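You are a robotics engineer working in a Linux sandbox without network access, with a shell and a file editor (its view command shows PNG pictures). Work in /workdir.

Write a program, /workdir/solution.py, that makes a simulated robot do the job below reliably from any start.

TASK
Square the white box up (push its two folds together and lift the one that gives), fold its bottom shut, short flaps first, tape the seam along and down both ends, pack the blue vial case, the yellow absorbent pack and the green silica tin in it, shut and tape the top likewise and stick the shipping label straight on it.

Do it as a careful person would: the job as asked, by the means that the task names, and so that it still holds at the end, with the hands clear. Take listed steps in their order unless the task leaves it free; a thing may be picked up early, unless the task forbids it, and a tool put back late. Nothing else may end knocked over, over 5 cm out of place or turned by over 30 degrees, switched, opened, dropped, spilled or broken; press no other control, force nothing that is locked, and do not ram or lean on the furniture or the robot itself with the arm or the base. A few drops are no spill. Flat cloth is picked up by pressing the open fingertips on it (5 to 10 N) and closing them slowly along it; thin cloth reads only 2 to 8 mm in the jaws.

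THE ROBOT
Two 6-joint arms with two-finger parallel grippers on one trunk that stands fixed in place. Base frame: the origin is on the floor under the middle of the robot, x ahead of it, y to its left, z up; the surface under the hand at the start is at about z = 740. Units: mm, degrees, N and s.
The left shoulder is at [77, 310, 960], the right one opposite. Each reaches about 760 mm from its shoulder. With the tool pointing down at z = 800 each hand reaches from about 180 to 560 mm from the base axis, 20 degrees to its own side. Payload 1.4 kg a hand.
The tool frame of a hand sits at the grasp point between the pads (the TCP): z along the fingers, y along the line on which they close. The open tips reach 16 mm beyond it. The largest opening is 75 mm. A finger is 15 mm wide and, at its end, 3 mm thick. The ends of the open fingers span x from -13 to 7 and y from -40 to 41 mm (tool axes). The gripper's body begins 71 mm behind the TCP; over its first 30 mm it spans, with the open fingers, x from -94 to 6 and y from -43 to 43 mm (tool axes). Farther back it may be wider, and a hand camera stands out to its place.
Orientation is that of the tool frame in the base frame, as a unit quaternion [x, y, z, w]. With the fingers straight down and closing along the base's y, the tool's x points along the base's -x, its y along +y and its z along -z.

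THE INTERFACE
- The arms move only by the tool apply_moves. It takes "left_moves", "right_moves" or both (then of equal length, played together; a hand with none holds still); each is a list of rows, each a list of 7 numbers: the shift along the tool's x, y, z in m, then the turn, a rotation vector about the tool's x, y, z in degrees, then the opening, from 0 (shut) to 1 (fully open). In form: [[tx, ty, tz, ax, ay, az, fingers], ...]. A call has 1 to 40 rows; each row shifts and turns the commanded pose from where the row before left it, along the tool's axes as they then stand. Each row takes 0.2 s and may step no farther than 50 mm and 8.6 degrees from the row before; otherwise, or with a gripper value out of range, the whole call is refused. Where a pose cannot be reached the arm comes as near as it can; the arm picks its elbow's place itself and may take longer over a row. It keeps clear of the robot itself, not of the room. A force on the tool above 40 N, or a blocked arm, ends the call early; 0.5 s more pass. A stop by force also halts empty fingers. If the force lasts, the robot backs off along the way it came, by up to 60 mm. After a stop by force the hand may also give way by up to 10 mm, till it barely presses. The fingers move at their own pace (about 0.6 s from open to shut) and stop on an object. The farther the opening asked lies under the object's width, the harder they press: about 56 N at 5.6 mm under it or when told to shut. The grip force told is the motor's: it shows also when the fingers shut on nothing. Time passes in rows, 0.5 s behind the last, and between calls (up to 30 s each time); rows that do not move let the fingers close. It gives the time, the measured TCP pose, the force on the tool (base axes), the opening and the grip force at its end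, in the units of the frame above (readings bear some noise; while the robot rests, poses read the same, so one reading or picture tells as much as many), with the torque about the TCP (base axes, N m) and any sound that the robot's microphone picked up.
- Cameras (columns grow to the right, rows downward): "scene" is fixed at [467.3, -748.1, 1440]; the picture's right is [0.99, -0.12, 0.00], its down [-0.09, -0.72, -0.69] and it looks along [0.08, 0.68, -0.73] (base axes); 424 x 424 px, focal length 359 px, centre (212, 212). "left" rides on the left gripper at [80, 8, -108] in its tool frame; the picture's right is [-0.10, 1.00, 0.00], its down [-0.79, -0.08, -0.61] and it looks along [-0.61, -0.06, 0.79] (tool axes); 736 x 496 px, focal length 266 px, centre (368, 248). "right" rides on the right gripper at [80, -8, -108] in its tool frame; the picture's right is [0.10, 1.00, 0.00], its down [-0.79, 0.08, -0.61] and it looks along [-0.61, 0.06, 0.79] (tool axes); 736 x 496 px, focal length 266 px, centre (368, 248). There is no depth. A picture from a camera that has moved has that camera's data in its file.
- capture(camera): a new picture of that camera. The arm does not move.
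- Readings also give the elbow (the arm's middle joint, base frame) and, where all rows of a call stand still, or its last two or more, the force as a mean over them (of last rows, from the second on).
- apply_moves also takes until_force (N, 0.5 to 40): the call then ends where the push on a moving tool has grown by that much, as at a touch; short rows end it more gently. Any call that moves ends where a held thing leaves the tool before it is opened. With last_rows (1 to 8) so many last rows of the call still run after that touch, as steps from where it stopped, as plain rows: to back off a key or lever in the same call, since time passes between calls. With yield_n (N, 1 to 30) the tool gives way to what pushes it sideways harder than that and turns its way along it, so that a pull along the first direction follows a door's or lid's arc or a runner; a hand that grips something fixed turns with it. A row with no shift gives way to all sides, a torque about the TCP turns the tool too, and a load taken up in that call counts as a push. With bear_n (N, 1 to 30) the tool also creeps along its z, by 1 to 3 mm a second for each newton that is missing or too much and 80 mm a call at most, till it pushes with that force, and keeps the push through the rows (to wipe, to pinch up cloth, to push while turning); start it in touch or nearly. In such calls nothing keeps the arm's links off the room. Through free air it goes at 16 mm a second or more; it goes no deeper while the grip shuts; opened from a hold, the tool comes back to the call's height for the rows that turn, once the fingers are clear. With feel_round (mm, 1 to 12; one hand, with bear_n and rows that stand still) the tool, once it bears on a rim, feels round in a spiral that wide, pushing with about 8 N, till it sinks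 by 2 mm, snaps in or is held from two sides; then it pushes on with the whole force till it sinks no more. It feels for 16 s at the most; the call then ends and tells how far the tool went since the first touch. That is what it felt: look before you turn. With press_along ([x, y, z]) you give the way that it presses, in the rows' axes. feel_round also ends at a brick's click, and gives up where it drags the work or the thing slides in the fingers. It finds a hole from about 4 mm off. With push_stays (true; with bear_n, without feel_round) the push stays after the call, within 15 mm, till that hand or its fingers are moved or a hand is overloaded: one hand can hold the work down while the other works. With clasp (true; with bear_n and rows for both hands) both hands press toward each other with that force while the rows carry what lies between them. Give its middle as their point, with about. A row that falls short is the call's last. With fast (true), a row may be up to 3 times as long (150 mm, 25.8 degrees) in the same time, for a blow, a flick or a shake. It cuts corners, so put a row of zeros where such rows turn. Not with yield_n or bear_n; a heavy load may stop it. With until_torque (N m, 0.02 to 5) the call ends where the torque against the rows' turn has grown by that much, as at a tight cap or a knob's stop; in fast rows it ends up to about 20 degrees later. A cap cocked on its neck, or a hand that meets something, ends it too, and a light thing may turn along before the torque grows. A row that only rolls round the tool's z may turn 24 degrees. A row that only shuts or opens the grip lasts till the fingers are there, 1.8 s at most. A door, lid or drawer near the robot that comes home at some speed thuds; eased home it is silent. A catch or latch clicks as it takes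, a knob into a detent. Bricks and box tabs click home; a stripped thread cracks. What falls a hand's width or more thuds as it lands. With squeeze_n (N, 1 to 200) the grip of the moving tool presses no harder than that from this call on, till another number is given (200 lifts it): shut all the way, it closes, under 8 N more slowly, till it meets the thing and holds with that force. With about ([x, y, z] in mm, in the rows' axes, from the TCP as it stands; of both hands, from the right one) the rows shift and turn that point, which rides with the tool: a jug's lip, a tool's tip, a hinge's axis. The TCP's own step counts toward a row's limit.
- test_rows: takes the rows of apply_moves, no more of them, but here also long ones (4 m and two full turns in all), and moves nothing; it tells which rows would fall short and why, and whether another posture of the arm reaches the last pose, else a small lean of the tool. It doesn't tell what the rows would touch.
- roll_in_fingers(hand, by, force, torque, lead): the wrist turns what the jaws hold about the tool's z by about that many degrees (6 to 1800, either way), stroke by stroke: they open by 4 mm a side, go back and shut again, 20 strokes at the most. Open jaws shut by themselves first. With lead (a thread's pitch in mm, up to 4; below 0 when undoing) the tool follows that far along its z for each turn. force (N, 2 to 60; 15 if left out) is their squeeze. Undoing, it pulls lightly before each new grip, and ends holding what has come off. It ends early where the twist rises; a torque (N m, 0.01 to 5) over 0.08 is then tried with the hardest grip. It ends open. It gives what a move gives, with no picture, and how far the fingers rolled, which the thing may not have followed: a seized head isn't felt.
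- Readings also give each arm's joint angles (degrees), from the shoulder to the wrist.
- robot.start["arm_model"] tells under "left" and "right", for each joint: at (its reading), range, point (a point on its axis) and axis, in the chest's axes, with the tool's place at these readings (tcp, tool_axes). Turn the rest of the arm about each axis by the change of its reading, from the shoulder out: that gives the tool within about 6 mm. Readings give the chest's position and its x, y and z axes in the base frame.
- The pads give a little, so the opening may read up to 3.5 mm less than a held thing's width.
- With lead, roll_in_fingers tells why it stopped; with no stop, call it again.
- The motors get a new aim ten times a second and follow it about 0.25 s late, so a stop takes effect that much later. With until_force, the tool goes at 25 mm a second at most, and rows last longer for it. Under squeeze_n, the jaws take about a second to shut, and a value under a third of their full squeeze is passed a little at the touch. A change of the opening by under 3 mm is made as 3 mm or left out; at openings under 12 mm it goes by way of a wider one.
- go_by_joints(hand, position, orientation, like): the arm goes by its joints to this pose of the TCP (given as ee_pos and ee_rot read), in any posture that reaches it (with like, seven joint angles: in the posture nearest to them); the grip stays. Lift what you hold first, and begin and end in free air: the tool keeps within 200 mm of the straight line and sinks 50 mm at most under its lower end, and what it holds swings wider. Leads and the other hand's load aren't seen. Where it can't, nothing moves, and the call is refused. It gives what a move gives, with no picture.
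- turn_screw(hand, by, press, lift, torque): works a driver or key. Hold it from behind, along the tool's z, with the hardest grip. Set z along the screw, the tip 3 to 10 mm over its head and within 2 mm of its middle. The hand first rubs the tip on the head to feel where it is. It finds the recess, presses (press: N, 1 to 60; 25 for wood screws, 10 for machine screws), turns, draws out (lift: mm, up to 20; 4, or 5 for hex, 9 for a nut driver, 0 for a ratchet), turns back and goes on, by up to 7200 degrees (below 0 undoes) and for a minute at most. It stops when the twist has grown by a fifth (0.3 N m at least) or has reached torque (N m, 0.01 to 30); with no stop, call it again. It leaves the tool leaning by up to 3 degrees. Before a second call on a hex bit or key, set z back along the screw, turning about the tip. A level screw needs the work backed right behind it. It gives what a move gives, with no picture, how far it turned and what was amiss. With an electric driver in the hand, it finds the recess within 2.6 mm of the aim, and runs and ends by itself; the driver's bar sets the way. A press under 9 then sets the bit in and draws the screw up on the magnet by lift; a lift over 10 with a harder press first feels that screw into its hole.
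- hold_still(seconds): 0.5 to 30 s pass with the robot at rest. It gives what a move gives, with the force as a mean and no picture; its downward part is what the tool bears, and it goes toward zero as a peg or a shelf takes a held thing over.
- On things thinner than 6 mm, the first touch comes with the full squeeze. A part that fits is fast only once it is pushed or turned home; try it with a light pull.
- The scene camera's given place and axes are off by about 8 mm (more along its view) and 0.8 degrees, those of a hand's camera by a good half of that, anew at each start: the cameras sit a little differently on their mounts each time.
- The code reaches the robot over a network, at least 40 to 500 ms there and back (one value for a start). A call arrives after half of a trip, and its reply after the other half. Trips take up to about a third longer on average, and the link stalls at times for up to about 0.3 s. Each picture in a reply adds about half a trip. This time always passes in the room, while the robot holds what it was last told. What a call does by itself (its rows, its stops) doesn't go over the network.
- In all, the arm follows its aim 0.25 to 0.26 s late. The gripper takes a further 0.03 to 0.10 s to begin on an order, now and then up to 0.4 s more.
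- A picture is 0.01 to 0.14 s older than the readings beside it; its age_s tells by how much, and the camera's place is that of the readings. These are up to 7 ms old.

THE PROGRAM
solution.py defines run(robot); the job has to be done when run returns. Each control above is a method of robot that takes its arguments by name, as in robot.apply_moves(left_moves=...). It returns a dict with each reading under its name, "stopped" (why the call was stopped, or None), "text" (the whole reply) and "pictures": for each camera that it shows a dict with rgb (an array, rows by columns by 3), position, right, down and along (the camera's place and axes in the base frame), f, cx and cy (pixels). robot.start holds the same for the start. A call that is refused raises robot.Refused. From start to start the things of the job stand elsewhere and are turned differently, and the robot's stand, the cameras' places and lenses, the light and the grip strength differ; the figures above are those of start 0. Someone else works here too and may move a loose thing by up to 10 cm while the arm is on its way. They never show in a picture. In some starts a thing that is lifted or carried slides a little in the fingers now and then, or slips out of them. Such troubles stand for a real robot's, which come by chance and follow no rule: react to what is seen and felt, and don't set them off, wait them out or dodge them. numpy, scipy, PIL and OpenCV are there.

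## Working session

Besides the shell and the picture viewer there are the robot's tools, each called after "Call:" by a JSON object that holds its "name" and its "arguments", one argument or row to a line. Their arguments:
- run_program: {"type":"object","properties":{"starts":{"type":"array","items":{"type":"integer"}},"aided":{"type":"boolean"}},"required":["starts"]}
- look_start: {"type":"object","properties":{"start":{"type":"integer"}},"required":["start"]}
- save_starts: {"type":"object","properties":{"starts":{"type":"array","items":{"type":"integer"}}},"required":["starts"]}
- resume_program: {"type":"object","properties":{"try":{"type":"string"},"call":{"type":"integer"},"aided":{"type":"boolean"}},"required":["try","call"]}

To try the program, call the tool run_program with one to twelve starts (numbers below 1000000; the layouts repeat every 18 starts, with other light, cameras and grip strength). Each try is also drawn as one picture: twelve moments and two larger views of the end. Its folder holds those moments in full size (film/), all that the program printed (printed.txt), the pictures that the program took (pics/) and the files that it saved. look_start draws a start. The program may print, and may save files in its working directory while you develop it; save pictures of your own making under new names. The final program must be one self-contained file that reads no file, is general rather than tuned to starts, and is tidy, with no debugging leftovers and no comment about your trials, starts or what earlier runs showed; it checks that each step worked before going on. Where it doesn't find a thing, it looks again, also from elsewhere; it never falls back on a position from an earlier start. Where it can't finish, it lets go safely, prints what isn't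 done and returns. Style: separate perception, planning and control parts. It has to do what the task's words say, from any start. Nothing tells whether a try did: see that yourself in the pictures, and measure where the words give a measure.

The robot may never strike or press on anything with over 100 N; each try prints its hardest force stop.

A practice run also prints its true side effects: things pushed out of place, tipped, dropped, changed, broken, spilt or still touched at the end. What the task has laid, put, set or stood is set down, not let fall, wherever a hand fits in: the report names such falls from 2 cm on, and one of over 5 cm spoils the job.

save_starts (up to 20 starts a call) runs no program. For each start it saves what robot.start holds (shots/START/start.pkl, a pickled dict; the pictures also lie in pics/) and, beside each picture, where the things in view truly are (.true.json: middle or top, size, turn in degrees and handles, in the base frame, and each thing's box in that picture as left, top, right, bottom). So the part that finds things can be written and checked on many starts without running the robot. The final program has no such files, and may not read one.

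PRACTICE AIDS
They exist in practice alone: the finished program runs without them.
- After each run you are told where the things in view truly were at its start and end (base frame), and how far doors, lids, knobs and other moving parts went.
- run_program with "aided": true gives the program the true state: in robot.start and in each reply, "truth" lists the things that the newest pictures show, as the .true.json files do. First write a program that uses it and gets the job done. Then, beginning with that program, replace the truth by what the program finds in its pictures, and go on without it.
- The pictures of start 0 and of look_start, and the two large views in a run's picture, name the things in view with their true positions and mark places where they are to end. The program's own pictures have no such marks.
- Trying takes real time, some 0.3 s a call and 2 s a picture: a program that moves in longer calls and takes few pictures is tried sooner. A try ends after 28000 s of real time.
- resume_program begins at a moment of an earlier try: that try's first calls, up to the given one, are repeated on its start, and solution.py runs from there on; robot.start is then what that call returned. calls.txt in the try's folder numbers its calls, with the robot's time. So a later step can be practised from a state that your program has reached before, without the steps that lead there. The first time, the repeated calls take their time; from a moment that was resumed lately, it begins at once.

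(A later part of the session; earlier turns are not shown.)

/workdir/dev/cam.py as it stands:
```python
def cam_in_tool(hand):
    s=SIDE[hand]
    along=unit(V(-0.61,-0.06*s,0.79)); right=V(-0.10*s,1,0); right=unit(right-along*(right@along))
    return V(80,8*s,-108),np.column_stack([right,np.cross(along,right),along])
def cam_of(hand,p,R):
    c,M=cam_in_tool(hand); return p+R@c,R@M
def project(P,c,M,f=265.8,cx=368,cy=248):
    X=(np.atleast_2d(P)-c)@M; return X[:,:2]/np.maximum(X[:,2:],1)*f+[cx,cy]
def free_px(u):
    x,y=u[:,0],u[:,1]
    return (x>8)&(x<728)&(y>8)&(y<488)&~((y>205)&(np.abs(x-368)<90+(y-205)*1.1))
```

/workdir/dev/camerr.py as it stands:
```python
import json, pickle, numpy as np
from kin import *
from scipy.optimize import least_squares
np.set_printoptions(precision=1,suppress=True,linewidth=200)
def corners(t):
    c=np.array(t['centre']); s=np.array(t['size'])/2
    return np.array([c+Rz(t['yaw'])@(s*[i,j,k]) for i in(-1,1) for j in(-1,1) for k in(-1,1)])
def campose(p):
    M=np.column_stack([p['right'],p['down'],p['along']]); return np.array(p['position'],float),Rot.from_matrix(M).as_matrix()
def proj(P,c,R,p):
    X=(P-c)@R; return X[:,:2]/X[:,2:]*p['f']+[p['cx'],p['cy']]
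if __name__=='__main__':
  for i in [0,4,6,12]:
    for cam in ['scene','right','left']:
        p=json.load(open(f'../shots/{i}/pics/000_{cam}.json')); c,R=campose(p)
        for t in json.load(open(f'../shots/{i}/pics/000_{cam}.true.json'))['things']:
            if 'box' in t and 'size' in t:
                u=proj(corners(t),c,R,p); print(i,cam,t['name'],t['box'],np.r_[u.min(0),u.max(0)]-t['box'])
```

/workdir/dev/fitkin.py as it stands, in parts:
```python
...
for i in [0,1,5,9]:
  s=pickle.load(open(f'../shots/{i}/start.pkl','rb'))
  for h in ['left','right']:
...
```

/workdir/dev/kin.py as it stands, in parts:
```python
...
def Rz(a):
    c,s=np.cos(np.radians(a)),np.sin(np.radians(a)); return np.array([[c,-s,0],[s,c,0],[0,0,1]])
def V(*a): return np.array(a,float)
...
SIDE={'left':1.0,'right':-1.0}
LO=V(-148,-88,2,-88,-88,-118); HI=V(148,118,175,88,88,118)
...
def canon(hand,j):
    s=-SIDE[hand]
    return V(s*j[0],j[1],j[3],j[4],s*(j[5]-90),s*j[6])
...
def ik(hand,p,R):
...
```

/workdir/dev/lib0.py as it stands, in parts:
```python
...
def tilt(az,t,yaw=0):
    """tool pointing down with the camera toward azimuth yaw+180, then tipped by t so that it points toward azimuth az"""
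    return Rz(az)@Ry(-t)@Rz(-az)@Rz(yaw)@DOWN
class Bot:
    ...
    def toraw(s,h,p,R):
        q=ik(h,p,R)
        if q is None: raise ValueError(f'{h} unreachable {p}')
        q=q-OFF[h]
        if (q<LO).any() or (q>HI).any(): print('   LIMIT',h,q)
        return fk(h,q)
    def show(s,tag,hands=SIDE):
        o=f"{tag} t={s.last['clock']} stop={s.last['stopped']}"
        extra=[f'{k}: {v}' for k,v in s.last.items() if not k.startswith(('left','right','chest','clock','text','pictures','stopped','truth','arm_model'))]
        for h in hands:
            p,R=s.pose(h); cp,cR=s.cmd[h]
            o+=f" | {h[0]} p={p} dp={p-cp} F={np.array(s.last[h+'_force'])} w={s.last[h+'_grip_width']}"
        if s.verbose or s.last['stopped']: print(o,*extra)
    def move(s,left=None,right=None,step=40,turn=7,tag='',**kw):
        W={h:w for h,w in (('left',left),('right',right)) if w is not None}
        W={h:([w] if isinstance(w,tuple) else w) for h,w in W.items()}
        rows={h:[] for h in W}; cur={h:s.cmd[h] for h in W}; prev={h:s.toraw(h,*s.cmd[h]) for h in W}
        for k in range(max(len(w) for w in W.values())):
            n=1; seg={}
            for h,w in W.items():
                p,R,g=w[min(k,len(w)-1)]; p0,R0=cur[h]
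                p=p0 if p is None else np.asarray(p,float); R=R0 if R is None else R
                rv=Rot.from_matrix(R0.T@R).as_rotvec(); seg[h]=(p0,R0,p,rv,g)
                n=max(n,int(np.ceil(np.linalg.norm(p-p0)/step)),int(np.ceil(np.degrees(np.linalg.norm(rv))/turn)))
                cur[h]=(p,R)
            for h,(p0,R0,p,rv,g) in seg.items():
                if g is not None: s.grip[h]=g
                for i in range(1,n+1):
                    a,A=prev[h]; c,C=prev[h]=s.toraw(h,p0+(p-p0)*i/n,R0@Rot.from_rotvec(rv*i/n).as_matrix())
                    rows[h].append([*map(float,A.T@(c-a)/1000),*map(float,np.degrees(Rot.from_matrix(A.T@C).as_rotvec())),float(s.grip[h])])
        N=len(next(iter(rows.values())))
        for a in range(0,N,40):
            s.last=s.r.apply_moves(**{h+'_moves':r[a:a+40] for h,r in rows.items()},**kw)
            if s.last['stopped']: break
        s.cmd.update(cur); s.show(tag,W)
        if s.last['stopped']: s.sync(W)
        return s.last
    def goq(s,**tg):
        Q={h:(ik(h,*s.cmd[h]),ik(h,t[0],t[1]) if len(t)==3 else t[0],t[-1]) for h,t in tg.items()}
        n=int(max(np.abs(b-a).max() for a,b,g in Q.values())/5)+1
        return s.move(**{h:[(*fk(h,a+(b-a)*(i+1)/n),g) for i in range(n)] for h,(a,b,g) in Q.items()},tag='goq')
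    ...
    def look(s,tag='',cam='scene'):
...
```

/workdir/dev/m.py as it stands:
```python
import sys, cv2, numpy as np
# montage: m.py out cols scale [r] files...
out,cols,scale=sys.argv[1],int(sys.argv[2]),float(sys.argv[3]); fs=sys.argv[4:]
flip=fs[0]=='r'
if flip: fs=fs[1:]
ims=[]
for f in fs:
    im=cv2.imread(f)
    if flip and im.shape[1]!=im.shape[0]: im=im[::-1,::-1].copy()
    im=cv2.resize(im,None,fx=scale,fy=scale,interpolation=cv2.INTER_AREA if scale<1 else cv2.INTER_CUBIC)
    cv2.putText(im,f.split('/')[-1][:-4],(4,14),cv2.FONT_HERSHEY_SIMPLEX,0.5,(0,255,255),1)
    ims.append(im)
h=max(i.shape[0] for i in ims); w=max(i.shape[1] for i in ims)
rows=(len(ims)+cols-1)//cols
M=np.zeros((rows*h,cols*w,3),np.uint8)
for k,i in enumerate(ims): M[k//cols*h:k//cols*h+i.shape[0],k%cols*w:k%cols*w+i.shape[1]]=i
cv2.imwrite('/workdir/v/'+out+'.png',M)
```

Call:
{"name": "run_program", "arguments": {
  "starts": [4],
  "aided": true
}}

```text
start 4: the program ran to its end; ended at 45 s after 30 calls; force stops 0; side effects: none; picture: runs/006_start4/film.png
truly, at the start (base frame, mm): white box middle [495.0, -25.0, 742.0], turned -90.0 degrees; blue vial case middle [490.0, 277.0, 759.0], turned 91.0 degrees; white box inside top [450.0, -25.0, 818.0], turned -90.0 degrees; yellow absorbent pack middle [490.0, 149.0, 755.0], turned -100.0 degrees; green silica tin middle [400.0, -365.0, 758.0], turned -90.0 degrees; shipping label middle [615.0, 240.0, 815.0], turned -90.0 degrees; white box back bottom flap middle [406.0, -175.0, 751.0], turned to 0.0 degrees (shut 90.0, open 0.0); white box right bottom flap middle [410.0, -210.0, 744.0], turned to -0.0 degrees (shut 90.0, open 0.0); white box front bottom flap middle [406.0, -25.0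, 742.0], turned to 0.0 degrees (shut 90.0, open 0.0); white box left bottom flap middle [410.0, 10.0, 748.0], turned to 0.0 degrees (shut 90.0, open 0.0); white box back wall middle [495.0, -175.0, 751.0], turned to 178.0 degrees (shut 90.0, open 0.0); white box left wall middle [495.0, 10.0, 748.0], turned to 2.0 degrees (shut 90.0, open 0.0); white box right wall middle [495.0, -210.0, 744.0], turned to 2.0 degrees (shut 90.0, open 0.0); label feeder middle [641.0, 240.0, 777.0], turned -90.0 degrees; white box left top flap middle [580.0, 10.0, 748.0], turned to 0.0 degrees (shut 90.0, open 0.0); white box back top flap middle [584.0, -175.0, 751.0], turned to 0.0 degrees (shut 90.0, open 0.0)
truly, at the end (base frame, mm): white box middle [496.0, -20.0, 742.0], turned -90.0 degrees; blue vial case middle [490.0, 277.0, 759.0], turned 91.0 degrees; white box inside top [451.0, -19.0, 818.0], turned -90.0 degrees; yellow absorbent pack middle [486.0, 153.0, 755.0], turned -97.0 degrees; green silica tin middle [400.0, -365.0, 758.0], turned -90.0 degrees; shipping label middle [615.0, 240.0, 815.0], turned -90.0 degrees; white box left wall middle [496.0, 15.0, 748.0], turned to 2.0 degrees (shut 90.0, open 0.0); white box left top flap middle [581.0, 15.0, 748.0], turned to 0.0 degrees (shut 90.0, open 0.0); white box left bottom flap middle [411.0, 16.0, 748.0], turned to 0.0 degrees (shut 90.0, open 0.0); white box front top flap middle [584.0, -20.0, 742.0], turned to 0.0 degrees (shut 90.0, open 0.0); white box front bottom flap middle [407.0, -19.0, 742.0], turned to 0.0 degrees (shut 90.0, open 0.0); white box right wall middle [495.0, -205.0, 744.0], turned to 2.0 degrees (shut 90.0, open 0.0); white box back wall middle [495.0, -170.0, 751.0], turned to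 178.0 degrees (shut 90.0, open 0.0); white box right bottom flap middle [410.0, -204.0, 744.0], turned to -0.0 degrees (shut 90.0, open 0.0); white box right top flap middle [580.0, -205.0, 744.0], turned to -0.0 degrees (shut 90.0, open 0.0); white box back bottom flap middle [406.0, -169.0, 751.0], turned to 0.0 degrees (shut 90.0, open 0.0)
truly, parts that move: white box back bottom flap turns from 90 (shut) to 0 (open) degrees: 0 at the start, 0 to 0 on the way, 0 at the end; white box right bottom flap turns from 90 (shut) to 0 (open) degrees: -0 at the start, -0 to -0 on the way, -0 at the end; white box front bottom flap turns from 90 (shut) to 0 (open) degrees: 0 at the start, 0 to 0 on the way, 0 at the end; white box left bottom flap turns from 90 (shut) to 0 (open) degrees: 0 at the start, 0 to 0 on the way, 0 at the end; white box back wall turns from 90 (shut) to 0 (open) degrees: 178 at the start, 178 to 178 on the way, 178 at the end; white box left wall turns from 90 (shut) to 0 (open) degrees: 2 at the start, 2 to 2 on the way, 2 at the end; white box right wall turns from 90 (shut) to 0 (open) degrees: 2 at the start, 2 to 2 on the way, 2 at the end; white box left top flap turns from 90 (shut) to 0 (open) degrees: 0 at the start, 0 to 0 on the way, 0 at the end
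[-1.9 -0.3  0.5] w=0.0
in t=14.2 stop=None | l p=[494.3  85.  779.5] dp=[-0.7  0.   0.6] F=[-1.8  0.8 -0.2] w=0.0 | r p=[ 494.  -287.1  757.7] dp=[-1.  -2.1 -3.2] F=[ 3.9 -1.9 -1.6] w=0.0
   [1] box [496, -20, 742] yaw -90 tilt 0; lw=2[496, 15, 748] ltf=0 lbf=0 rbf=-0 bw=178[495, -170, 751] ftf=0 fbf=0 bbf=0 btf=0 gun [529, -446, 769] yaw 10 tilt 0;
a5 t=15.7 stop=None | r p=[ 494.5 -286.5  769.6] dp=[-0.5 -2.  -4.4] F=[ 0.2 -0.5 -1.5] w=0.0
   [2] box [496, -20, 742] yaw -90 tilt 0; lw=2[496, 15, 748] ltf=0 lbf=0 rbf=-0 bw=178[495, -170, 751] ftf=0 fbf=0 bbf=0 btf=0 gun [529, -446, 769] yaw 10 tilt 0;
a10 t=17.2 stop=None | r p=[ 494.5 -285.1  782. ] dp=[-0.5 -2.3 -5. ] F=[ 2.9 -1.3 -1.5] w=0.0
   [3] box [496, -20, 742] yaw -90 tilt 0; lw=2[496, 15, 748] ltf=0 lbf=0 bw=178[495, -170, 751] rbf=-0 ftf=0 fbf=0 bbf=0 btf=0 gun [529, -446, 769] yaw 10 tilt 0;
a20 t=19.3 stop=None | r p=[ 495.5 -278.   808.9] dp=[ 0.5 -2.1 -3.3] F=[ 5.4 -1.9 -1.3] w=0.0
   [4] box [496, -20, 742] yaw -90 tilt 0; lw=2[496, 15, 748] ltf=0 lbf=0 bw=178[495, -170, 751] rbf=-0 ftf=0 fbf=0 bbf=0 btf=0 gun [529, -446, 769] yaw 10 tilt 0;
a35 t=21.9 stop=None | r p=[ 495.4 -259.4  843.2] dp=[ 0.4 -1.6 -3.8] F=[ 6.3 -2.1 -1.5] w=0.0
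   [5] box [496, -20, 742] yaw -90 tilt 0; lw=2[496, 15, 748] rw=2[495, -205, 744] ltf=0 lbf=0 bw=178[495, -170, 751] rbf=-0 rtf=-0 ftf=0 fbf=0 bbf=0
a50 t=24.4 stop=None | r p=[ 494.8 -233.1  871.9] dp=[-0.2 -1.7 -3.9] F=[-0.9  0.  -2.1] w=0.0
   [6] box [496, -20, 742] yaw -90 tilt 0; lw=2[496, 15, 748] ltf=0 lbf=0 rw=2[495, -205, 744] bw=178[495, -170, 751] ftf=0 fbf=0 rbf=-0 rtf=-0 bbf=0
a70 t=27.5 stop=None | r p=[ 495.3 -187.3  898. ] dp=[ 0.3 -1.  -3.9] F=[ 0.3  0.2 -1.1] w=0.0
   [7] box [496, -20, 742] yaw -90 tilt 0; lw=2[496, 15, 748] ltf=0 lbf=0 ftf=0 fbf=0 bw=178[495, -170, 751] rw=2[495, -205, 744] bbf=0 rbf=-0 btf=0
a90 t=30.6 stop=None | r p=[ 494.5 -134.8  909.7] dp=[-0.5  0.2 -1.2] F=[4.6 0.4 0.5] w=0.0
   [8] box [496, -20, 742] yaw -90 tilt 0; lw=2[496, 15, 748] ltf=0 lbf=0 ftf=0 fbf=0 bw=178[495, -170, 751] rw=2[495, -205, 744] bbf=0 btf=0 rbf=-0
away t=33.6 stop=None | r p=[ 495.5 -234.3  910.6] dp=[ 0.5  0.7 -0.3] F=[-2.1  0.2  0.2] w=0.0
   [9] box [496, -20, 742] yaw -90 tilt 0; lw=2[496, 15, 748] ltf=0 lbf=0 ftf=0 fbf=0 rw=2[495, -205, 744] bw=178[495, -170, 751] rbf=-0 rtf=-0 bbf=0
   [10] box [496, -20, 742] yaw -90 tilt 0; lw=2[496, 15, 748] ltf=0 lbf=0 ftf=0 fbf=0 rw=2[495, -205, 744] bw=178[495, -170, 751] rbf=-0 rtf=-0 bbf=0
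```

```bash
cd /workdir; R=runs/006_start4; head -20 $R/printed.txt | cut -c1-220; python3 dev/m.py a 2 1.6 $R/s01.png $R/s04.png
```

```text
over t=2.2 stop=None | l p=[493.5 110.6 872.6] dp=[-1.5  0.6  0.6] F=[-7.2  0.3  0.1] w=0.0 | r p=[ 494.3 -309.7  872.7] dp=[-0.7  0.3  0.7] F=[-5.9  1.7 -0.9] w=0.0
near t=3.5 stop=None | l p=[494.3 102.8 780.1] dp=[-0.7 -4.2  8.1] F=[-3.4  1.2  6.1] w=0.0 | r p=[ 495.7 -308.6  774.5] dp=[ 0.7 -1.6  2.5] F=[-1.2 -0.3  1.5] w=0.0
touch t=5.3 stop=stopped in row 6 (left hand): the force on the tool changed by as much as was asked; the commanded pose now lies on the row's line, as far along as the tool got | l p=[493.6  95.5 776.9] dp=[ -1.4 -11.5 
clock: 5.3
left_ee_pos: [495.4, 95.4, 776.3]
left_ee_rot: [0.04, 0.94, -0.338, 0.014]
left_force: [1.3, 0.4, 0.9]
left_ft_torque: [0.0, -0.01, 0.0]
left_grip_width: 0.0
left_gripper_force: 45.2
left_joint angles: [12.0, 60.6, 0.0, 68.8, 40.8, 51.6, 10.5]
left_elbow: [305.0, 248.1, 1089.1]
right_ee_p
still t=6.2 stop=None | l p=[493.7  95.7 776.6] dp=[ 0.1  0.2 -0.3] F=[ 0.7 -0.3  0.6] w=0.0
touch t=8.5 stop=stopped in row 8 (right hand): the force on the tool changed by as much as was asked; the commanded pose now lies on the row's line, as far along as the tool got | r p=[ 495.5 -308.6  758.9] dp=[ 0.5 -1.
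still t=9.4 stop=None | r p=[ 495.5 -308.3  758.9] dp=[-0.   0.3  0. ] F=[ 3.1 -1.6  1.8] w=0.0
up t=10.4 stop=None | l p=[494.  103.4 777.8] dp=[-1.  -1.6 -1.1] F=[-2.5  0.7 -0.2] w=0.0 | r p=[ 493.7 -305.3  758.7] dp=[-1.3 -0.3 -2.2] F=[ 4.9 -1.7 -0.7] w=0.0
in t=11.5 stop=None | l p=[494.4  97.2 779. ] dp=[-0.6  0.2  0.1] F=[-2.   0.4  0.2] w=0.0 | r p=[ 493.9 -298.1  757.9] dp=[-1.1 -1.1 -3.1] F=[ 5.1 -1.3 -1.9] w=0.0
in t=12.3 stop=None | l p=[494.   93.1 779.6] dp=[-1.   0.1  0.7] F=[-2.7  0.   0.2] w=0.0 | r p=[ 493.4 -294.7  758.2] dp=[-1.6 -1.7 -2.7] F=[ 3.9 -2.1 -1.9] w=0.0
in t=13.3 stop=None | l p=[494.2  88.9 779.5] dp=[-0.8 -0.1  0.5] F=[-4.   0.8  0.9] w=0.0 | r p=[ 493.2 -290.5  757.6] dp=[-1.8 -1.5 -3.3] F=[-1.9 -0.3  0.5] w=0.0
```

View /workdir/v/a.png

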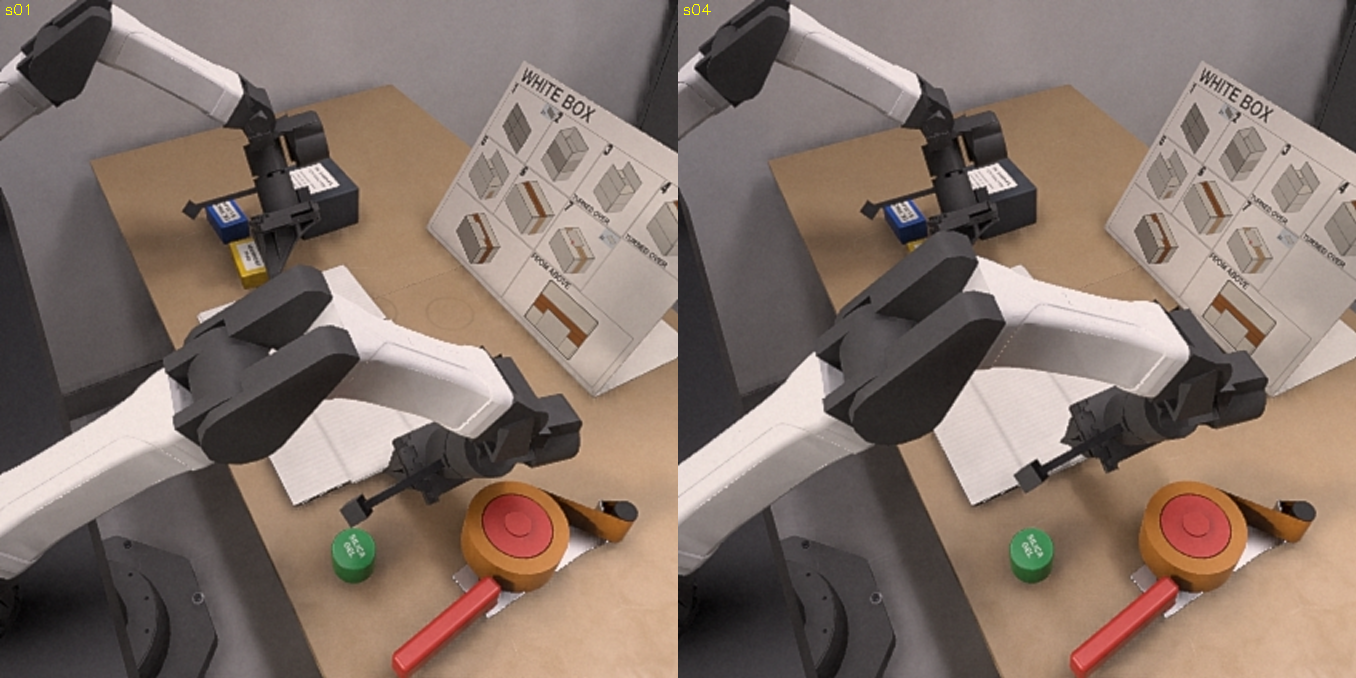

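```bash
cd /workdir/dev; cat > top.py <<'EOF'
import pickle, cv2, json, numpy as np
from kin import *
exec(open('cam.py').read())
from camerr import campose
S=4.0
def topview(p,z=742):
    xs=np.arange(1000,100,-S); ys=np.arange(700,-700,-S)
    P=np.stack(np.broadcast_arrays(xs[:,None],ys[None,:],z),-1).reshape(-1,3)
    u=project(P,*campose(p),p['f'],p['cx'],p['cy']).reshape(len(xs),len(ys),2).astype(np.float32)-0.5
    return cv2.remap(p['rgb'][:,:,::-1],u[...,0],u[...,1],cv2.INTER_LINEAR)
px=lambda P:np.c_[(700-P[:,1])/S,(1000-P[:,0])/S].astype(np.int32)
ims=[]
for i in range(18):
    s=pickle.load(open(f'../shots/{i}/start.pkl','rb')); im=topview(s['pictures']['scene']).copy()
    for c in ['scene','right','left']:
        for t in json.load(open(f'../shots/{i}/pics/000_{c}.true.json'))['things']:
            if 'size' in t and 'centre' in t:
                P=np.array([t['centre']+Rz(t['yaw'])@(np.array(t['size'])/2*[a,b,0]) for a,b in((1,1),(1,-1),(-1,-1),(-1,1))]); cv2.polylines(im,[px(P)],True,(0,255,255),1)
    for x in (300,500,700): cv2.line(im,*map(tuple,px(np.array([[x,30],[x,-30]]))),(0,0,255),1)
    cv2.line(im,*map(tuple,px(np.array([[100,0],[1000,0]]))),(0,0,255),1)
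    cv2.putText(im,str(i),(4,14),0,0.5,(0,255,0),2); ims.append(im)
ims+=[im*0]*2
cv2.imwrite('../v/a.png',np.vstack([np.hstack(ims[i:i+4]) for i in range(0,20,4)]))
EOF
python3 top.py
```

```text
(no output)
```

View /workdir/v/a.png

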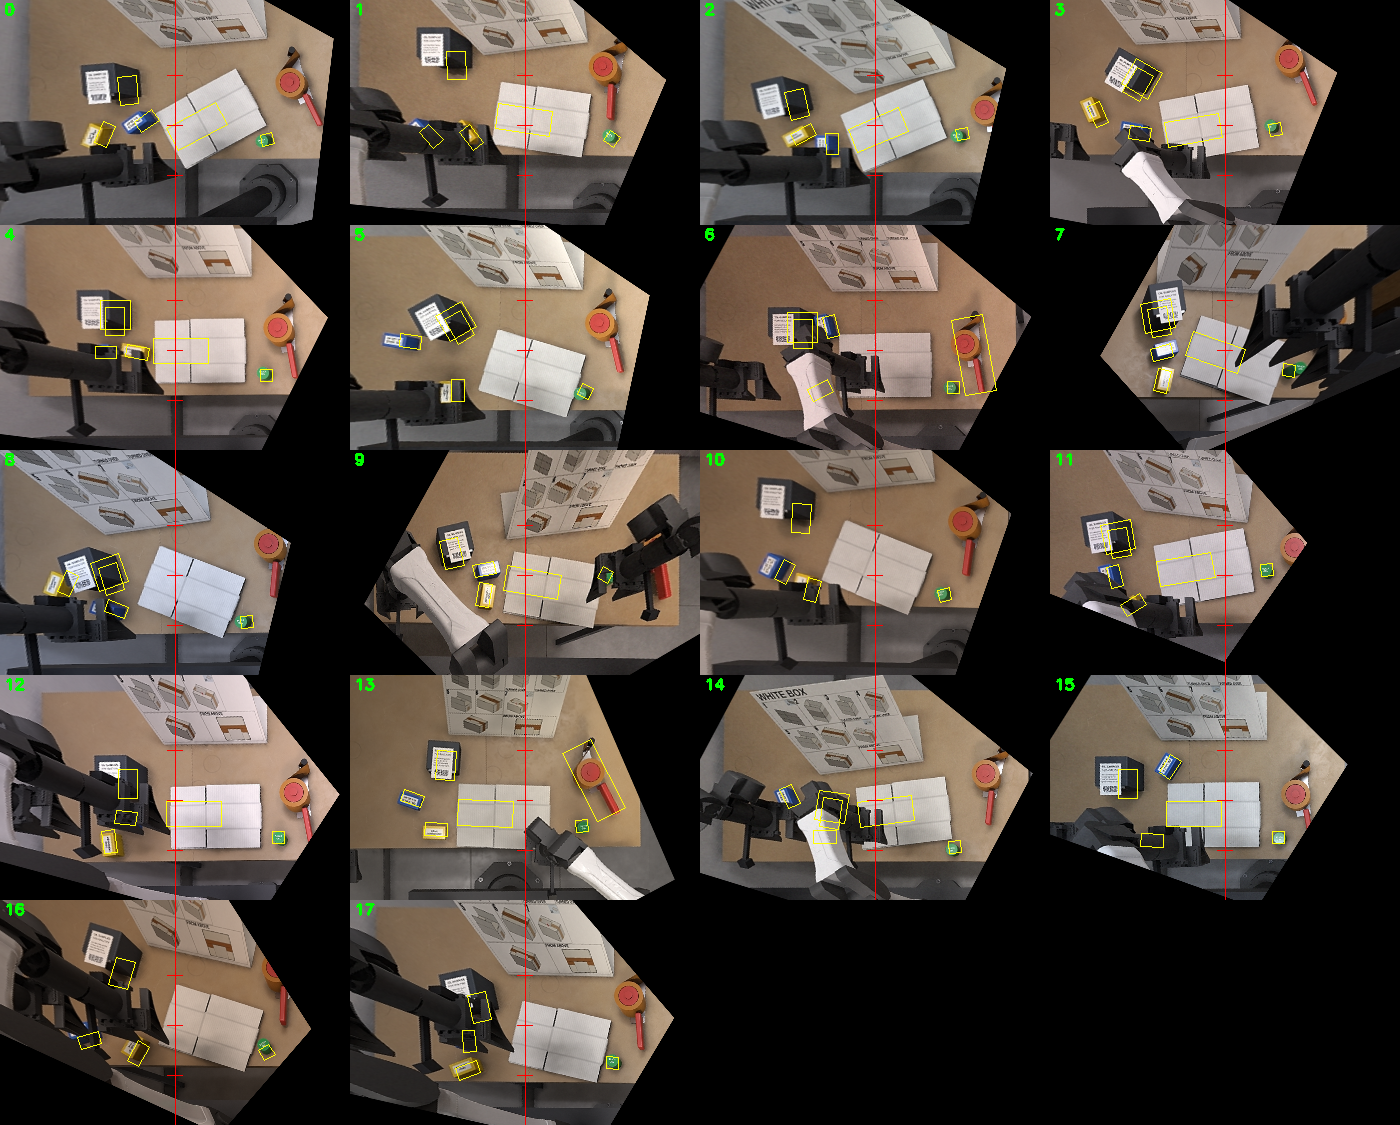

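```bash
cd /workdir/dev && cat > e1.py <<'EOF'
def run(robot):
    b=Bot(robot)
    RL=tilt(-90,25,0); RR=tilt(90,35,0); RD=tilt(20,20,20)
    b.move(right=(V(495,-100,850),RD,0),tag='over')
    b.move(right=(V(495,-100,780),RD,0),tag='over')
    b.move(right=(V(495,-100,758),RD,0),step=6,tag='press')
    b.move(right=(V(495,-135,758),RD,0),step=6,tag='drag')
    b.move(right=(V(495,-135,850),RD,0),tag='up')
    b.move(right=(V(495,-335,870),RR,0),tag='up')
    T=b.look(); y=T['white box back wall']['centre'][1]+150; x=T['white box back wall']['centre'][0]
    L=V(x,y+110,752); Rr=V(x,y-260,752)
    b.move(left=(L+V(0,14,120),RL,0),right=(Rr+V(0,-25,120),RR,0),tag='over')
    b.move(left=(L+V(0,14,20),RL,0),right=(Rr+V(0,-22,20),RR,0),tag='near')
    b.move(left=(L+V(0,14,-10),RL,0),step=3,until_force=5,tag='touch')
    b.move(right=(Rr+V(0,-22,-10),RR,0),step=3,until_force=5,tag='touch')
    zl=b.cmd['left'][0][2]; zr=b.cmd['right'][0][2]
    for d in (8,12,16,20):
        b.move(left=(V(x,L[1]+14-d/2,zl),RL,0),right=(V(x,Rr[1]-20+d,zr),RR,0),step=4,tag='in')
    b.look()
    for a in (5,10,20,35,50,70):
        b.move(right=(V(x,y-110-150*np.cos(np.radians(a)),zr+150*np.sin(np.radians(a))),RR,0),step=5,tag=f'a{a}')
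        b.look()
EOF
./mk e1.py; cat > last <<'EOF'
#!/bin/sh
ls -d /workdir/runs/* | sort -t/ -k4 -n | tail -1
EOF
chmod +x last
```

```text
(no output)
```

Call:
{"name": "run_program", "arguments": {
  "starts": [4],
  "aided": true
}}

```text
start 4: the program ran to its end; ended at 33 s after 28 calls; force stops 0; side effects: none; picture: runs/007_start4/film.png
truly, at the start (base frame, mm): white box middle [495.0, -25.0, 742.0], turned -90.0 degrees; blue vial case middle [490.0, 277.0, 759.0], turned 91.0 degrees; white box inside top [450.0, -25.0, 818.0], turned -90.0 degrees; yellow absorbent pack middle [490.0, 149.0, 755.0], turned -100.0 degrees; green silica tin middle [400.0, -365.0, 758.0], turned -90.0 degrees; shipping label middle [615.0, 240.0, 815.0], turned -90.0 degrees; white box back bottom flap middle [406.0, -175.0, 751.0], turned to 0.0 degrees (shut 90.0, open 0.0); white box right bottom flap middle [410.0, -210.0, 744.0], turned to -0.0 degrees (shut 90.0, open 0.0); white box front bottom flap middle [406.0, -25.0, 742.0], turned to 0.0 degrees (shut 90.0, open 0.0); white box left bottom flap middle [410.0, 10.0, 748.0], turned to 0.0 degrees (shut 90.0, open 0.0); white box back wall middle [495.0, -175.0, 751.0], turned to 178.0 degrees (shut 90.0, open 0.0); white box left wall middle [495.0, 10.0, 748.0], turned to 2.0 degrees (shut 90.0, open 0.0); white box right wall middle [495.0, -210.0, 744.0], turned to 2.0 degrees (shut 90.0, open 0.0); label feeder middle [641.0, 240.0, 777.0], turned -90.0 degrees; white box left top flap middle [580.0, 10.0, 748.0], turned to 0.0 degrees (shut 90.0, open 0.0); white box back top flap middle [584.0, -175.0, 751.0], turned to 0.0 degrees (shut 90.0, open 0.0)
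truly, at the end (base frame, mm): white box middle [501.0, -40.0, 742.0], turned -90.0 degrees; blue vial case middle [490.0, 277.0, 759.0], turned 91.0 degrees; white box inside top [456.0, -40.0, 818.0], turned -90.0 degrees; yellow absorbent pack middle [490.0, 149.0, 755.0], turned -100.0 degrees; green silica tin middle [400.0, -365.0, 758.0], turned -90.0 degrees; shipping label middle [615.0, 240.0, 815.0], turned -90.0 degrees; white box left wall middle [501.0, -5.0, 748.0], turned to 2.0 degrees (shut 90.0, open 0.0); white box left top flap middle [586.0, -5.0, 748.0], turned to 0.0 degrees (shut 90.0, open 0.0); white box left bottom flap middle [416.0, -5.0, 748.0], turned to 0.0 degrees (shut 90.0, open 0.0); white box front top flap middle [590.0, -40.0, 742.0], turned to 0.0 degrees (shut 90.0, open 0.0); white box front bottom flap middle [412.0, -40.0, 742.0], turned to 0.0 degrees (shut 90.0, open 0.0); white box back wall middle [501.0, -190.0, 751.0], turned to 178.0 degrees (shut 90.0, open 0.0); white box right wall middle [501.0, -225.0, 744.0], turned to 2.0 degrees (shut 90.0, open 0.0); white box back bottom flap middle [412.0, -190.0, 751.0], turned to 0.0 degrees (shut 90.0, open 0.0); white box back top flap middle [590.0, -190.0, 751.0], turned to 0.0 degrees (shut 90.0, open 0.0); white box right bottom flap middle [416.0, -225.0, 744.0], turned to -0.0 degrees (shut 90.0, open 0.0)
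truly, parts that move: white box back bottom flap turns from 90 (shut) to 0 (open) degrees: 0 at the start, 0 to 0 on the way, 0 at the end; white box right bottom flap turns from 90 (shut) to 0 (open) degrees: -0 at the start, -0 to -0 on the way, -0 at the end; white box front bottom flap turns from 90 (shut) to 0 (open) degrees: 0 at the start, 0 to 0 on the way, 0 at the end; white box left bottom flap turns from 90 (shut) to 0 (open) degrees: 0 at the start, 0 to 0 on the way, 0 at the end; white box back wall turns from 90 (shut) to 0 (open) degrees: 178 at the start, 178 to 178 on the way, 178 at the end; white box left wall turns from 90 (shut) to 0 (open) degrees: 2 at the start, 2 to 2 on the way, 2 at the end; white box right wall turns from 90 (shut) to 0 (open) degrees: 2 at the start, 2 to 2 on the way, 2 at the end; white box left top flap turns from 90 (shut) to 0 (open) degrees: 0 at the start, 0 to 0 on the way, 0 at the end
anged by as much as was asked; the commanded pose now lies on the row's line, as far along as the tool got | r p=[ 501.4 -324.4  767.7] dp=[ 0.4 -2.4 25.7] F=[ 2.3 -1.2 -0.9] w=0.0
in t=17.1 stop=None | l p=[501.3  79.7 764.4] dp=[ 0.3 -0.3  1.1] F=[-3.4  2.   1.3] w=0.0 | r p=[ 499.  -313.5  766.3] dp=[-2.  -1.5 -1.4] F=[ 4.7 -2.2 -1.4] w=0.0
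in t=17.9 stop=None | l p=[501.6  77.4 764.2] dp=[ 0.6 -0.6  0.9] F=[-3.7  0.9  1.7] w=0.0 | r p=[ 499.4 -309.4  766.8] dp=[-1.6 -1.4 -0.9] F=[ 7.5 -3.3 -1.9] w=0.0
in t=18.8 stop=None | l p=[500.8  75.5 764.4] dp=[-0.2 -0.5  1.1] F=[-2.8  0.5  0.6] w=0.0 | r p=[ 499.3 -305.2  767.2] dp=[-1.7 -1.2 -0.5] F=[ 4.6 -2.3 -1.3] w=0.0
in t=19.7 stop=None | l p=[502.   73.5 764.6] dp=[ 1.  -0.5  1.3] F=[-6.2  1.9  0.7] w=0.0 | r p=[ 500.3 -301.7  766.6] dp=[-0.7 -1.7 -1. ] F=[ 6.2 -2.  -2.5] w=0.0
   [2] box [501, -40, 742] yaw -90 tilt 0; lw=2[501, -5, 748] rbf=-0 bw=178[501, -190, 751] ltf=0 lbf=0 bbf=0 gun [529, -446, 769] yaw 10 tilt 0; ftf=0 btf=0 fbf=0
a5 t=21.2 stop=None | r p=[ 500.4 -301.4  778.2] dp=[-0.6 -2.  -2.5] F=[ 2.8 -1.7 -1.4] w=0.0
   [3] box [501, -40, 742] yaw -90 tilt 0; lw=2[501, -5, 748] ltf=0 bw=178[501, -190, 751] rbf=-0 lbf=0 bbf=0 gun [529, -446, 769] yaw 10 tilt 0; ftf=0 btf=0 fbf=0
a10 t=22.7 stop=None | r p=[ 500.4 -299.7  792. ] dp=[-0.6 -2.  -1.7] F=[ 6.1 -2.5 -1.4] w=0.0
   [4] box [501, -40, 742] yaw -90 tilt 0; lw=2[501, -5, 748] ltf=0 bw=178[501, -190, 751] rbf=-0 lbf=0 ftf=0 bbf=0 gun [529, -446, 769] yaw 10 tilt 0; fbf=0 btf=0
a20 t=24.8 stop=None | r p=[ 500.8 -292.7  816. ] dp=[-0.2 -1.8 -2.9] F=[-0.2 -0.1 -1.9] w=0.0
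   [5] box [501, -40, 742] yaw -90 tilt 0; lw=2[501, -5, 748] rw=2[501, -225, 744] ltf=0 lbf=0 bw=178[501, -190, 751] rbf=-0 ftf=0 bbf=0 fbf=0 btf=0
a35 t=27.4 stop=None | r p=[ 500.3 -274.8  852.1] dp=[-0.7 -2.  -1.6] F=[ 0.1  0.2 -1.5] w=0.0
   [6] box [501, -40, 742] yaw -90 tilt 0; lw=2[501, -5, 748] ltf=0 rw=2[501, -225, 744] lbf=0 bw=178[501, -190, 751] rbf=-0 ftf=0 rtf=-0 fbf=0 bbf=0
a50 t=29.9 stop=None | r p=[ 500.7 -248.4  881.4] dp=[-0.3 -2.  -1.2] F=[ 4.9 -1.3 -0.2] w=0.0
   [7] box [501, -40, 742] yaw -90 tilt 0; lw=2[501, -5, 748] ltf=0 lbf=0 rw=2[501, -225, 744] bw=178[501, -190, 751] ftf=0 fbf=0 rbf=-0 rtf=-0 bbf=0
a70 t=33.0 stop=None | r p=[ 501.1 -203.   907.6] dp=[ 0.1 -1.7 -1.1] F=[ 2.9 -0.9 -0.2] w=0.0
   [8] box [501, -40, 742] yaw -90 tilt 0; lw=2[501, -5, 748] ltf=0 lbf=0 ftf=0 fbf=0 bw=178[501, -190, 751] rw=2[501, -225, 744] bbf=0 btf=0 rbf=-0
```

```bash
cd /workdir; R=$(dev/last); head -18 $R/printed.txt | sed 's/stopped in row/row/; s/the force on the tool changed by as much as was asked; the commanded pose now lies on the row.s line, as far along as the tool got/TOUCH/' | cut -c1-220; python3 dev/m.py a 3 1.1 $R/s0[1-8].png
```

```text
over t=1.8 stop=None | r p=[493.2 -99.9 850.3] dp=[-1.8  0.1  0.3] F=[-5.8 -2.2 -1.1] w=0.0
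over t=2.9 stop=None | r p=[ 494.8 -100.   781.5] dp=[-0.2  0.   1.5] F=[-0.8 -0.1  1.6] w=0.0
press t=4.4 stop=None | r p=[494.4 -99.9 765.1] dp=[-0.6  0.1  7.1] F=[-0.7  0.1 13.1] w=0.0
drag t=6.2 stop=None | r p=[ 501.1 -117.9  765.2] dp=[ 6.1 17.1  7.2] F=[2.  4.2 6.7] w=0.0
up t=7.5 stop=None | r p=[ 494.  -133.7  848.2] dp=[-1.   1.3 -1.8] F=[-0.9 -0.1 -1.6] w=0.0
   LIMIT right [-15.5  64.4  37.8  89.3 -34.3 -21.3]
up t=9.3 stop=None | r p=[ 493.4 -334.8  869.9] dp=[-1.6  0.2 -0.1] F=[-6.5  2.  -0.4] w=0.0
   [1] box [501, -40, 742] yaw -90 tilt 0; gun [529, -446, 769] yaw 10 tilt 0; rbf=-0 bw=178[501, -190, 751] bbf=0 btf=0 lbf=0 lw=2[501, -5, 748] fbf=0 ftf=0
   LIMIT right [-15.5  64.4  37.8  89.3 -34.3 -21.3]
   LIMIT right [-15.3  64.6  37.3  89.4 -34.4 -21. ]
   LIMIT right [-15.   64.8  36.7  89.6 -34.4 -20.7]
   LIMIT right [-14.8  65.1  36.2  89.7 -34.4 -20.4]
   LIMIT right [-14.5  65.4  35.5  89.9 -34.5 -20.1]
   LIMIT right [-14.2  65.6  34.9  90.1 -34.5 -19.7]
over t=11.3 stop=None | l p=[501.7  85.1 873.2] dp=[0.7 1.1 1.2] F=[-7.4  2.  -1.1] w=0.0 | r p=[ 498.6 -325.2  871.6] dp=[-2.4 -0.2 -0.4] F=[-5.2  1.9 -0.7] w=0.0
   LIMIT right [-14.2  65.6  34.9  90.1 -34.5 -19.7]
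near t=12.5 stop=None | l p=[501.7  84.3 774.1] dp=[0.7 0.3 2.1] F=[-1.7  1.4  1.6] w=0.0 | r p=[ 501.4 -324.2  773.9] dp=[ 0.4 -2.2  1.9] F=[-1.1  0.1  1. ] w=0.0
touch t=14.2 stop=row 5 (left hand): TOUCH | l p=[500.6  84.7 763.3] dp=[-0.4  0.7 21.3] F=[ 2.5 -1.2 -0.9] w=0.0
```

```bash
cd /workdir/dev && python3 - <<'EOF'
s=open('lib0.py').read()
s=s.replace("""        s.cmd.update(cur); s.show(tag,W)
""","""        s.cmd.update(cur); s.show(tag,W)
        if not s.last['stopped']:
            with open('stiff.txt','a') as f:
                for h in W: f.write(' '.join(map(str,[SIDE[h],*ik(h,*prev[h]),*canon(h,s.last[h+'_joint angles']),*s.last[h+'_force'],*s.last[h+'_ft_torque']]))+'\\n')
""")
s=s.replace("""        if (q<LO).any() or (q>HI).any(): print('   LIMIT',h,q)
""","""        if ((q<LO).any() or (q>HI).any()) and getattr(s,'lim',0)!=s.last['clock']: print('   LIMIT',h,q); s.lim=s.last['clock']
""")
s=s.replace("""o=f"{tag} t={s.last['clock']} stop={s.last['stopped']}\"""","""o=f"{tag} t={s.last['clock']}"+(f" STOP {s.last['stopped'][:110]}" if s.last['stopped'] else '')""")
open('lib0.py','w').write(s)
EOF
cat > e1.py <<'EOF'
def run(robot):
    b=Bot(robot)
    RL=tilt(-90,25,0); RR=tilt(70,37,0); RD=tilt(20,20,20)
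    b.move(right=(V(495,-100,850),RD,0),tag='over')
    b.move(right=(V(495,-100,780),RD,0),tag='over')
    b.move(right=(V(495,-100,758),RD,0),step=6,tag='press')
    b.move(right=(V(495,-145,758),RD,0),step=6,tag='drag')
    b.move(right=(V(495,-135,850),RD,0),tag='up')
    b.move(right=(V(495,-335,850),RR,0),tag='up')
    T=b.look(); y=T['white box back wall']['centre'][1]+150; x=T['white box back wall']['centre'][0]
    L=V(x,y+110,754); Rr=V(x,y-260,754)
    b.move(left=(L+V(0,14,120),RL,0),right=(Rr+V(0,-25,90),RR,0),tag='over')
    b.move(left=(L+V(0,14,20),RL,0),right=(Rr+V(0,-22,20),RR,0),tag='near')
    for z in (6,2,-2,-6):
        b.move(left=(L+V(0,14,z),RL,0),right=(Rr+V(0,-22,z),RR,0),step=4,tag='down')
    for d in (10,20,30):
        b.move(left=(L+V(0,14-d,-1),RL,0),right=(Rr+V(0,-20+d,0),RR,0),step=4,tag='in')
    b.look()
    for a in (5,10,20,35,50,70):
        b.move(right=(V(x,y-100-150*np.cos(np.radians(a)),754+150*np.sin(np.radians(a))),RR,0),step=5,tag=f'a{a}')
        b.look()
EOF
./mk e1.py
```

```text
(no output)
```

Call:
{"name": "run_program", "arguments": {
  "starts": [4],
  "aided": true
}}

```text
start 4: the program ran to its end; ended at 35 s after 29 calls; force stops 0; side effects: parcel right is still touched; parcel left is still touched; picture: runs/008_start4/film.png
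truly, at the start (base frame, mm): white box middle [495.0, -25.0, 742.0], turned -90.0 degrees; blue vial case middle [490.0, 277.0, 759.0], turned 91.0 degrees; white box inside top [450.0, -25.0, 818.0], turned -90.0 degrees; yellow absorbent pack middle [490.0, 149.0, 755.0], turned -100.0 degrees; green silica tin middle [400.0, -365.0, 758.0], turned -90.0 degrees; shipping label middle [615.0, 240.0, 815.0], turned -90.0 degrees; white box back bottom flap middle [406.0, -175.0, 751.0], turned to 0.0 degrees (shut 90.0, open 0.0); white box right bottom flap middle [410.0, -210.0, 744.0], turned to -0.0 degrees (shut 90.0, open 0.0); white box front bottom flap middle [406.0, -25.0, 742.0], turned to 0.0 degrees (shut 90.0, open 0.0); white box left bottom flap middle [410.0, 10.0, 748.0], turned to 0.0 degrees (shut 90.0, open 0.0); white box back wall middle [495.0, -175.0, 751.0], turned to 178.0 degrees (shut 90.0, open 0.0); white box left wall middle [495.0, 10.0, 748.0], turned to 2.0 degrees (shut 90.0, open 0.0); white box right wall middle [495.0, -210.0, 744.0], turned to 2.0 degrees (shut 90.0, open 0.0); label feeder middle [641.0, 240.0, 777.0], turned -90.0 degrees; white box left top flap middle [580.0, 10.0, 748.0], turned to 0.0 degrees (shut 90.0, open 0.0); white box back top flap middle [584.0, -175.0, 751.0], turned to 0.0 degrees (shut 90.0, open 0.0)
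truly, at the end (base frame, mm): white box middle [513.0, -44.0, 780.0], turned -84.0 degrees; blue vial case middle [490.0, 277.0, 759.0], turned 91.0 degrees; white box inside top [466.0, -22.0, 852.0], turned -84.0 degrees; yellow absorbent pack middle [490.0, 149.0, 755.0], turned -100.0 degrees; green silica tin middle [400.0, -365.0, 758.0], turned -90.0 degrees; shipping label middle [615.0, 240.0, 815.0], turned -90.0 degrees; white box left wall middle [510.0, -9.0, 774.0], turned to 2.0 degrees (shut 90.0, open 0.0); white box right wall middle [530.0, -217.0, 846.0], turned to 2.0 degrees (shut 90.0, open 0.0); white box left top flap middle [594.0, -1.0, 774.0], turned to 0.0 degrees (shut 90.0, open 0.0); white box right bottom flap middle [446.0, -225.0, 846.0], turned to -0.0 degrees (shut 90.0, open 0.0); white box left bottom flap middle [425.0, -18.0, 774.0], turned to 0.0 degrees (shut 90.0, open 0.0); white box back wall middle [527.0, -181.0, 840.0], turned to 178.0 degrees (shut 90.0, open 0.0); white box front top flap middle [602.0, -36.0, 780.0], turned to 0.0 degrees (shut 90.0, open 0.0); white box back bottom flap middle [439.0, -190.0, 840.0], turned to 0.0 degrees (shut 90.0, open 0.0); white box front bottom flap middle [425.0, -53.0, 780.0], turned to 0.0 degrees (shut 90.0, open 0.0); white box back top flap middle [615.0, -173.0, 840.0], turned to 0.0 degrees (shut 90.0, open 0.0)
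truly, parts that move: white box back bottom flap turns from 90 (shut) to 0 (open) degrees: 0 at the start, 0 to 0 on the way, 0 at the end; white box right bottom flap turns from 90 (shut) to 0 (open) degrees: -0 at the start, -0 to -0 on the way, -0 at the end; white box front bottom flap turns from 90 (shut) to 0 (open) degrees: 0 at the start, 0 to 0 on the way, 0 at the end; white box left bottom flap turns from 90 (shut) to 0 (open) degrees: 0 at the start, 0 to 0 on the way, 0 at the end; white box back wall turns from 90 (shut) to 0 (open) degrees: 178 at the start, 178 to 178 on the way, 178 at the end; white box left wall turns from 90 (shut) to 0 (open) degrees: 2 at the start, 2 to 2 on the way, 2 at the end; white box right wall turns from 90 (shut) to 0 (open) degrees: 2 at the start, 2 to 2 on the way, 2 at the end; white box left top flap turns from 90 (shut) to 0 (open) degrees: 0 at the start, 0 to 0 on the way, 0 at the end
] dp=[ 0.2 -1.8  1.8] F=[-0.4 -0.1  0.4] w=0.0
down t=16.3 | l p=[503.3  74.4 753.8] dp=[0.3 1.4 1.8] F=[-2.7  1.2  3.2] w=0.0 | r p=[ 502.8 -333.6  754.9] dp=[-0.2 -0.6  2.9] F=[-1.8  0.   3.3] w=0.0
down t=17.2 | l p=[502.7  73.5 753.3] dp=[-0.3  0.5  5.3] F=[-1.7  1.9  6.1] w=0.0 | r p=[ 502.3 -331.3  753. ] dp=[-0.7  1.7  5. ] F=[-1.1  0.   3.8] w=0.0
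in t=18.6 | l p=[502.8  65.3 754.1] dp=[-0.2  2.3  1.1] F=[-4.8  2.3  2.1] w=0.0 | r p=[ 502.4 -321.6  753.5] dp=[-0.6 -0.6 -0.5] F=[ 2.9 -2.  -1.9] w=0.0
in t=19.9 | l p=[502.3  60.7 754.1] dp=[-0.7  7.7  1.1] F=[-6.5  6.4  4.6] w=0.0 | r p=[ 503.1 -316.8  753.2] dp=[ 0.1 -5.8 -0.8] F=[ 3.5 -4.6  0.7] w=0.0
in t=21.2 | l p=[501.6  58.6 753.8] dp=[-1.4 15.6  0.8] F=[-1.2 10.2  8.2] w=0.0 | r p=[ 503.3 -314.7  752.8] dp=[  0.3 -13.7  -1.2] F=[  2.2 -10.3   2.8] w=0.0
   [2] box [503, -51, 742] yaw -90 tilt 0; lw=2[503, -16, 748] ltf=0 rbf=-0 bw=178[504, -201, 751] lbf=0 gun [529, -446, 769] yaw 10 tilt 0; bbf=0 ftf=0 fbf=0 btf=0
a5 t=22.7 | r p=[ 506.7 -314.4  760.3] dp=[  3.7 -14.   -6.8] F=[ 0.3 -5.4 -2.2] w=0.0
   [3] box [504, -51, 744] yaw -89 tilt 1; lw=2[504, -15, 750] ltf=0 rbf=-0 bw=178[506, -200, 756] lbf=0 gun [529, -446, 769] yaw 10 tilt 0; bbf=0 ftf=0 fbf=0 btf=0
a10 t=24.2 | r p=[ 507.7 -313.4  773.1] dp=[  4.7 -14.7  -6.9] F=[ 2.1 -7.1 -1.9] w=0.0
   [4] box [505, -50, 748] yaw -89 tilt 3; lw=2[504, -15, 752] ltf=0 rbf=-0 bw=178[507, -200, 765] lbf=0 gun [529, -446, 769] yaw 10 tilt 0; ftf=0 bbf=0 fbf=0 btf=0
a20 t=26.3 | r p=[ 509.2 -310.1  798.2] dp=[  6.2 -18.2  -7.1] F=[ 4.4 -8.8 -1.6] w=0.0
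   [5] box [505, -50, 755] yaw -89 tilt 7; lw=2[504, -14, 757] ltf=0 rbf=-0 lbf=0 bw=178[509, -198, 782] gun [529, -446, 769] yaw 10 tilt 0; ftf=0 bbf=0 fbf=0 btf=0
a35 t=28.8 | r p=[ 512.5 -302.2  830.2] dp=[  9.5 -28.3  -9.9] F=[ -0.2 -12.2  -0.2] w=0.0
   [6] box [506, -48, 765] yaw -88 tilt 12; lw=2[505, -13, 764] ltf=0 rbf=-0 lbf=0 bw=178[511, -193, 805] ftf=0 bbf=0 fbf=0 gun [529, -446, 769] yaw 10 tilt 0; btf=0
a50 t=31.3 | r p=[ 517.1 -291.7  855.8] dp=[ 14.1 -44.3 -13.1] F=[ -1.7 -18.    3.3] w=0.0
   [7] box [508, -47, 773] yaw -87 tilt 16; lw=2[506, -11, 769] ltf=0 lbf=0 bw=178[516, -188, 823] ftf=0 bbf=0 fbf=0 btf=0 gun [529, -446, 769] yaw 10 tilt 0;
a70 t=34.4 | r p=[ 531.9 -276.6  879.9] dp=[ 28.9 -74.3 -15. ] F=[  1.8 -29.    8.4] w=0.0
   [8] box [513, -44, 780] yaw -84 tilt 20; lw=2[510, -9, 774] rw=2[530, -217, 846] ltf=0 rbf=-0 lbf=0 bw=178[527, -181, 840] ftf=0 bbf=0 fbf=0 btf=0
```

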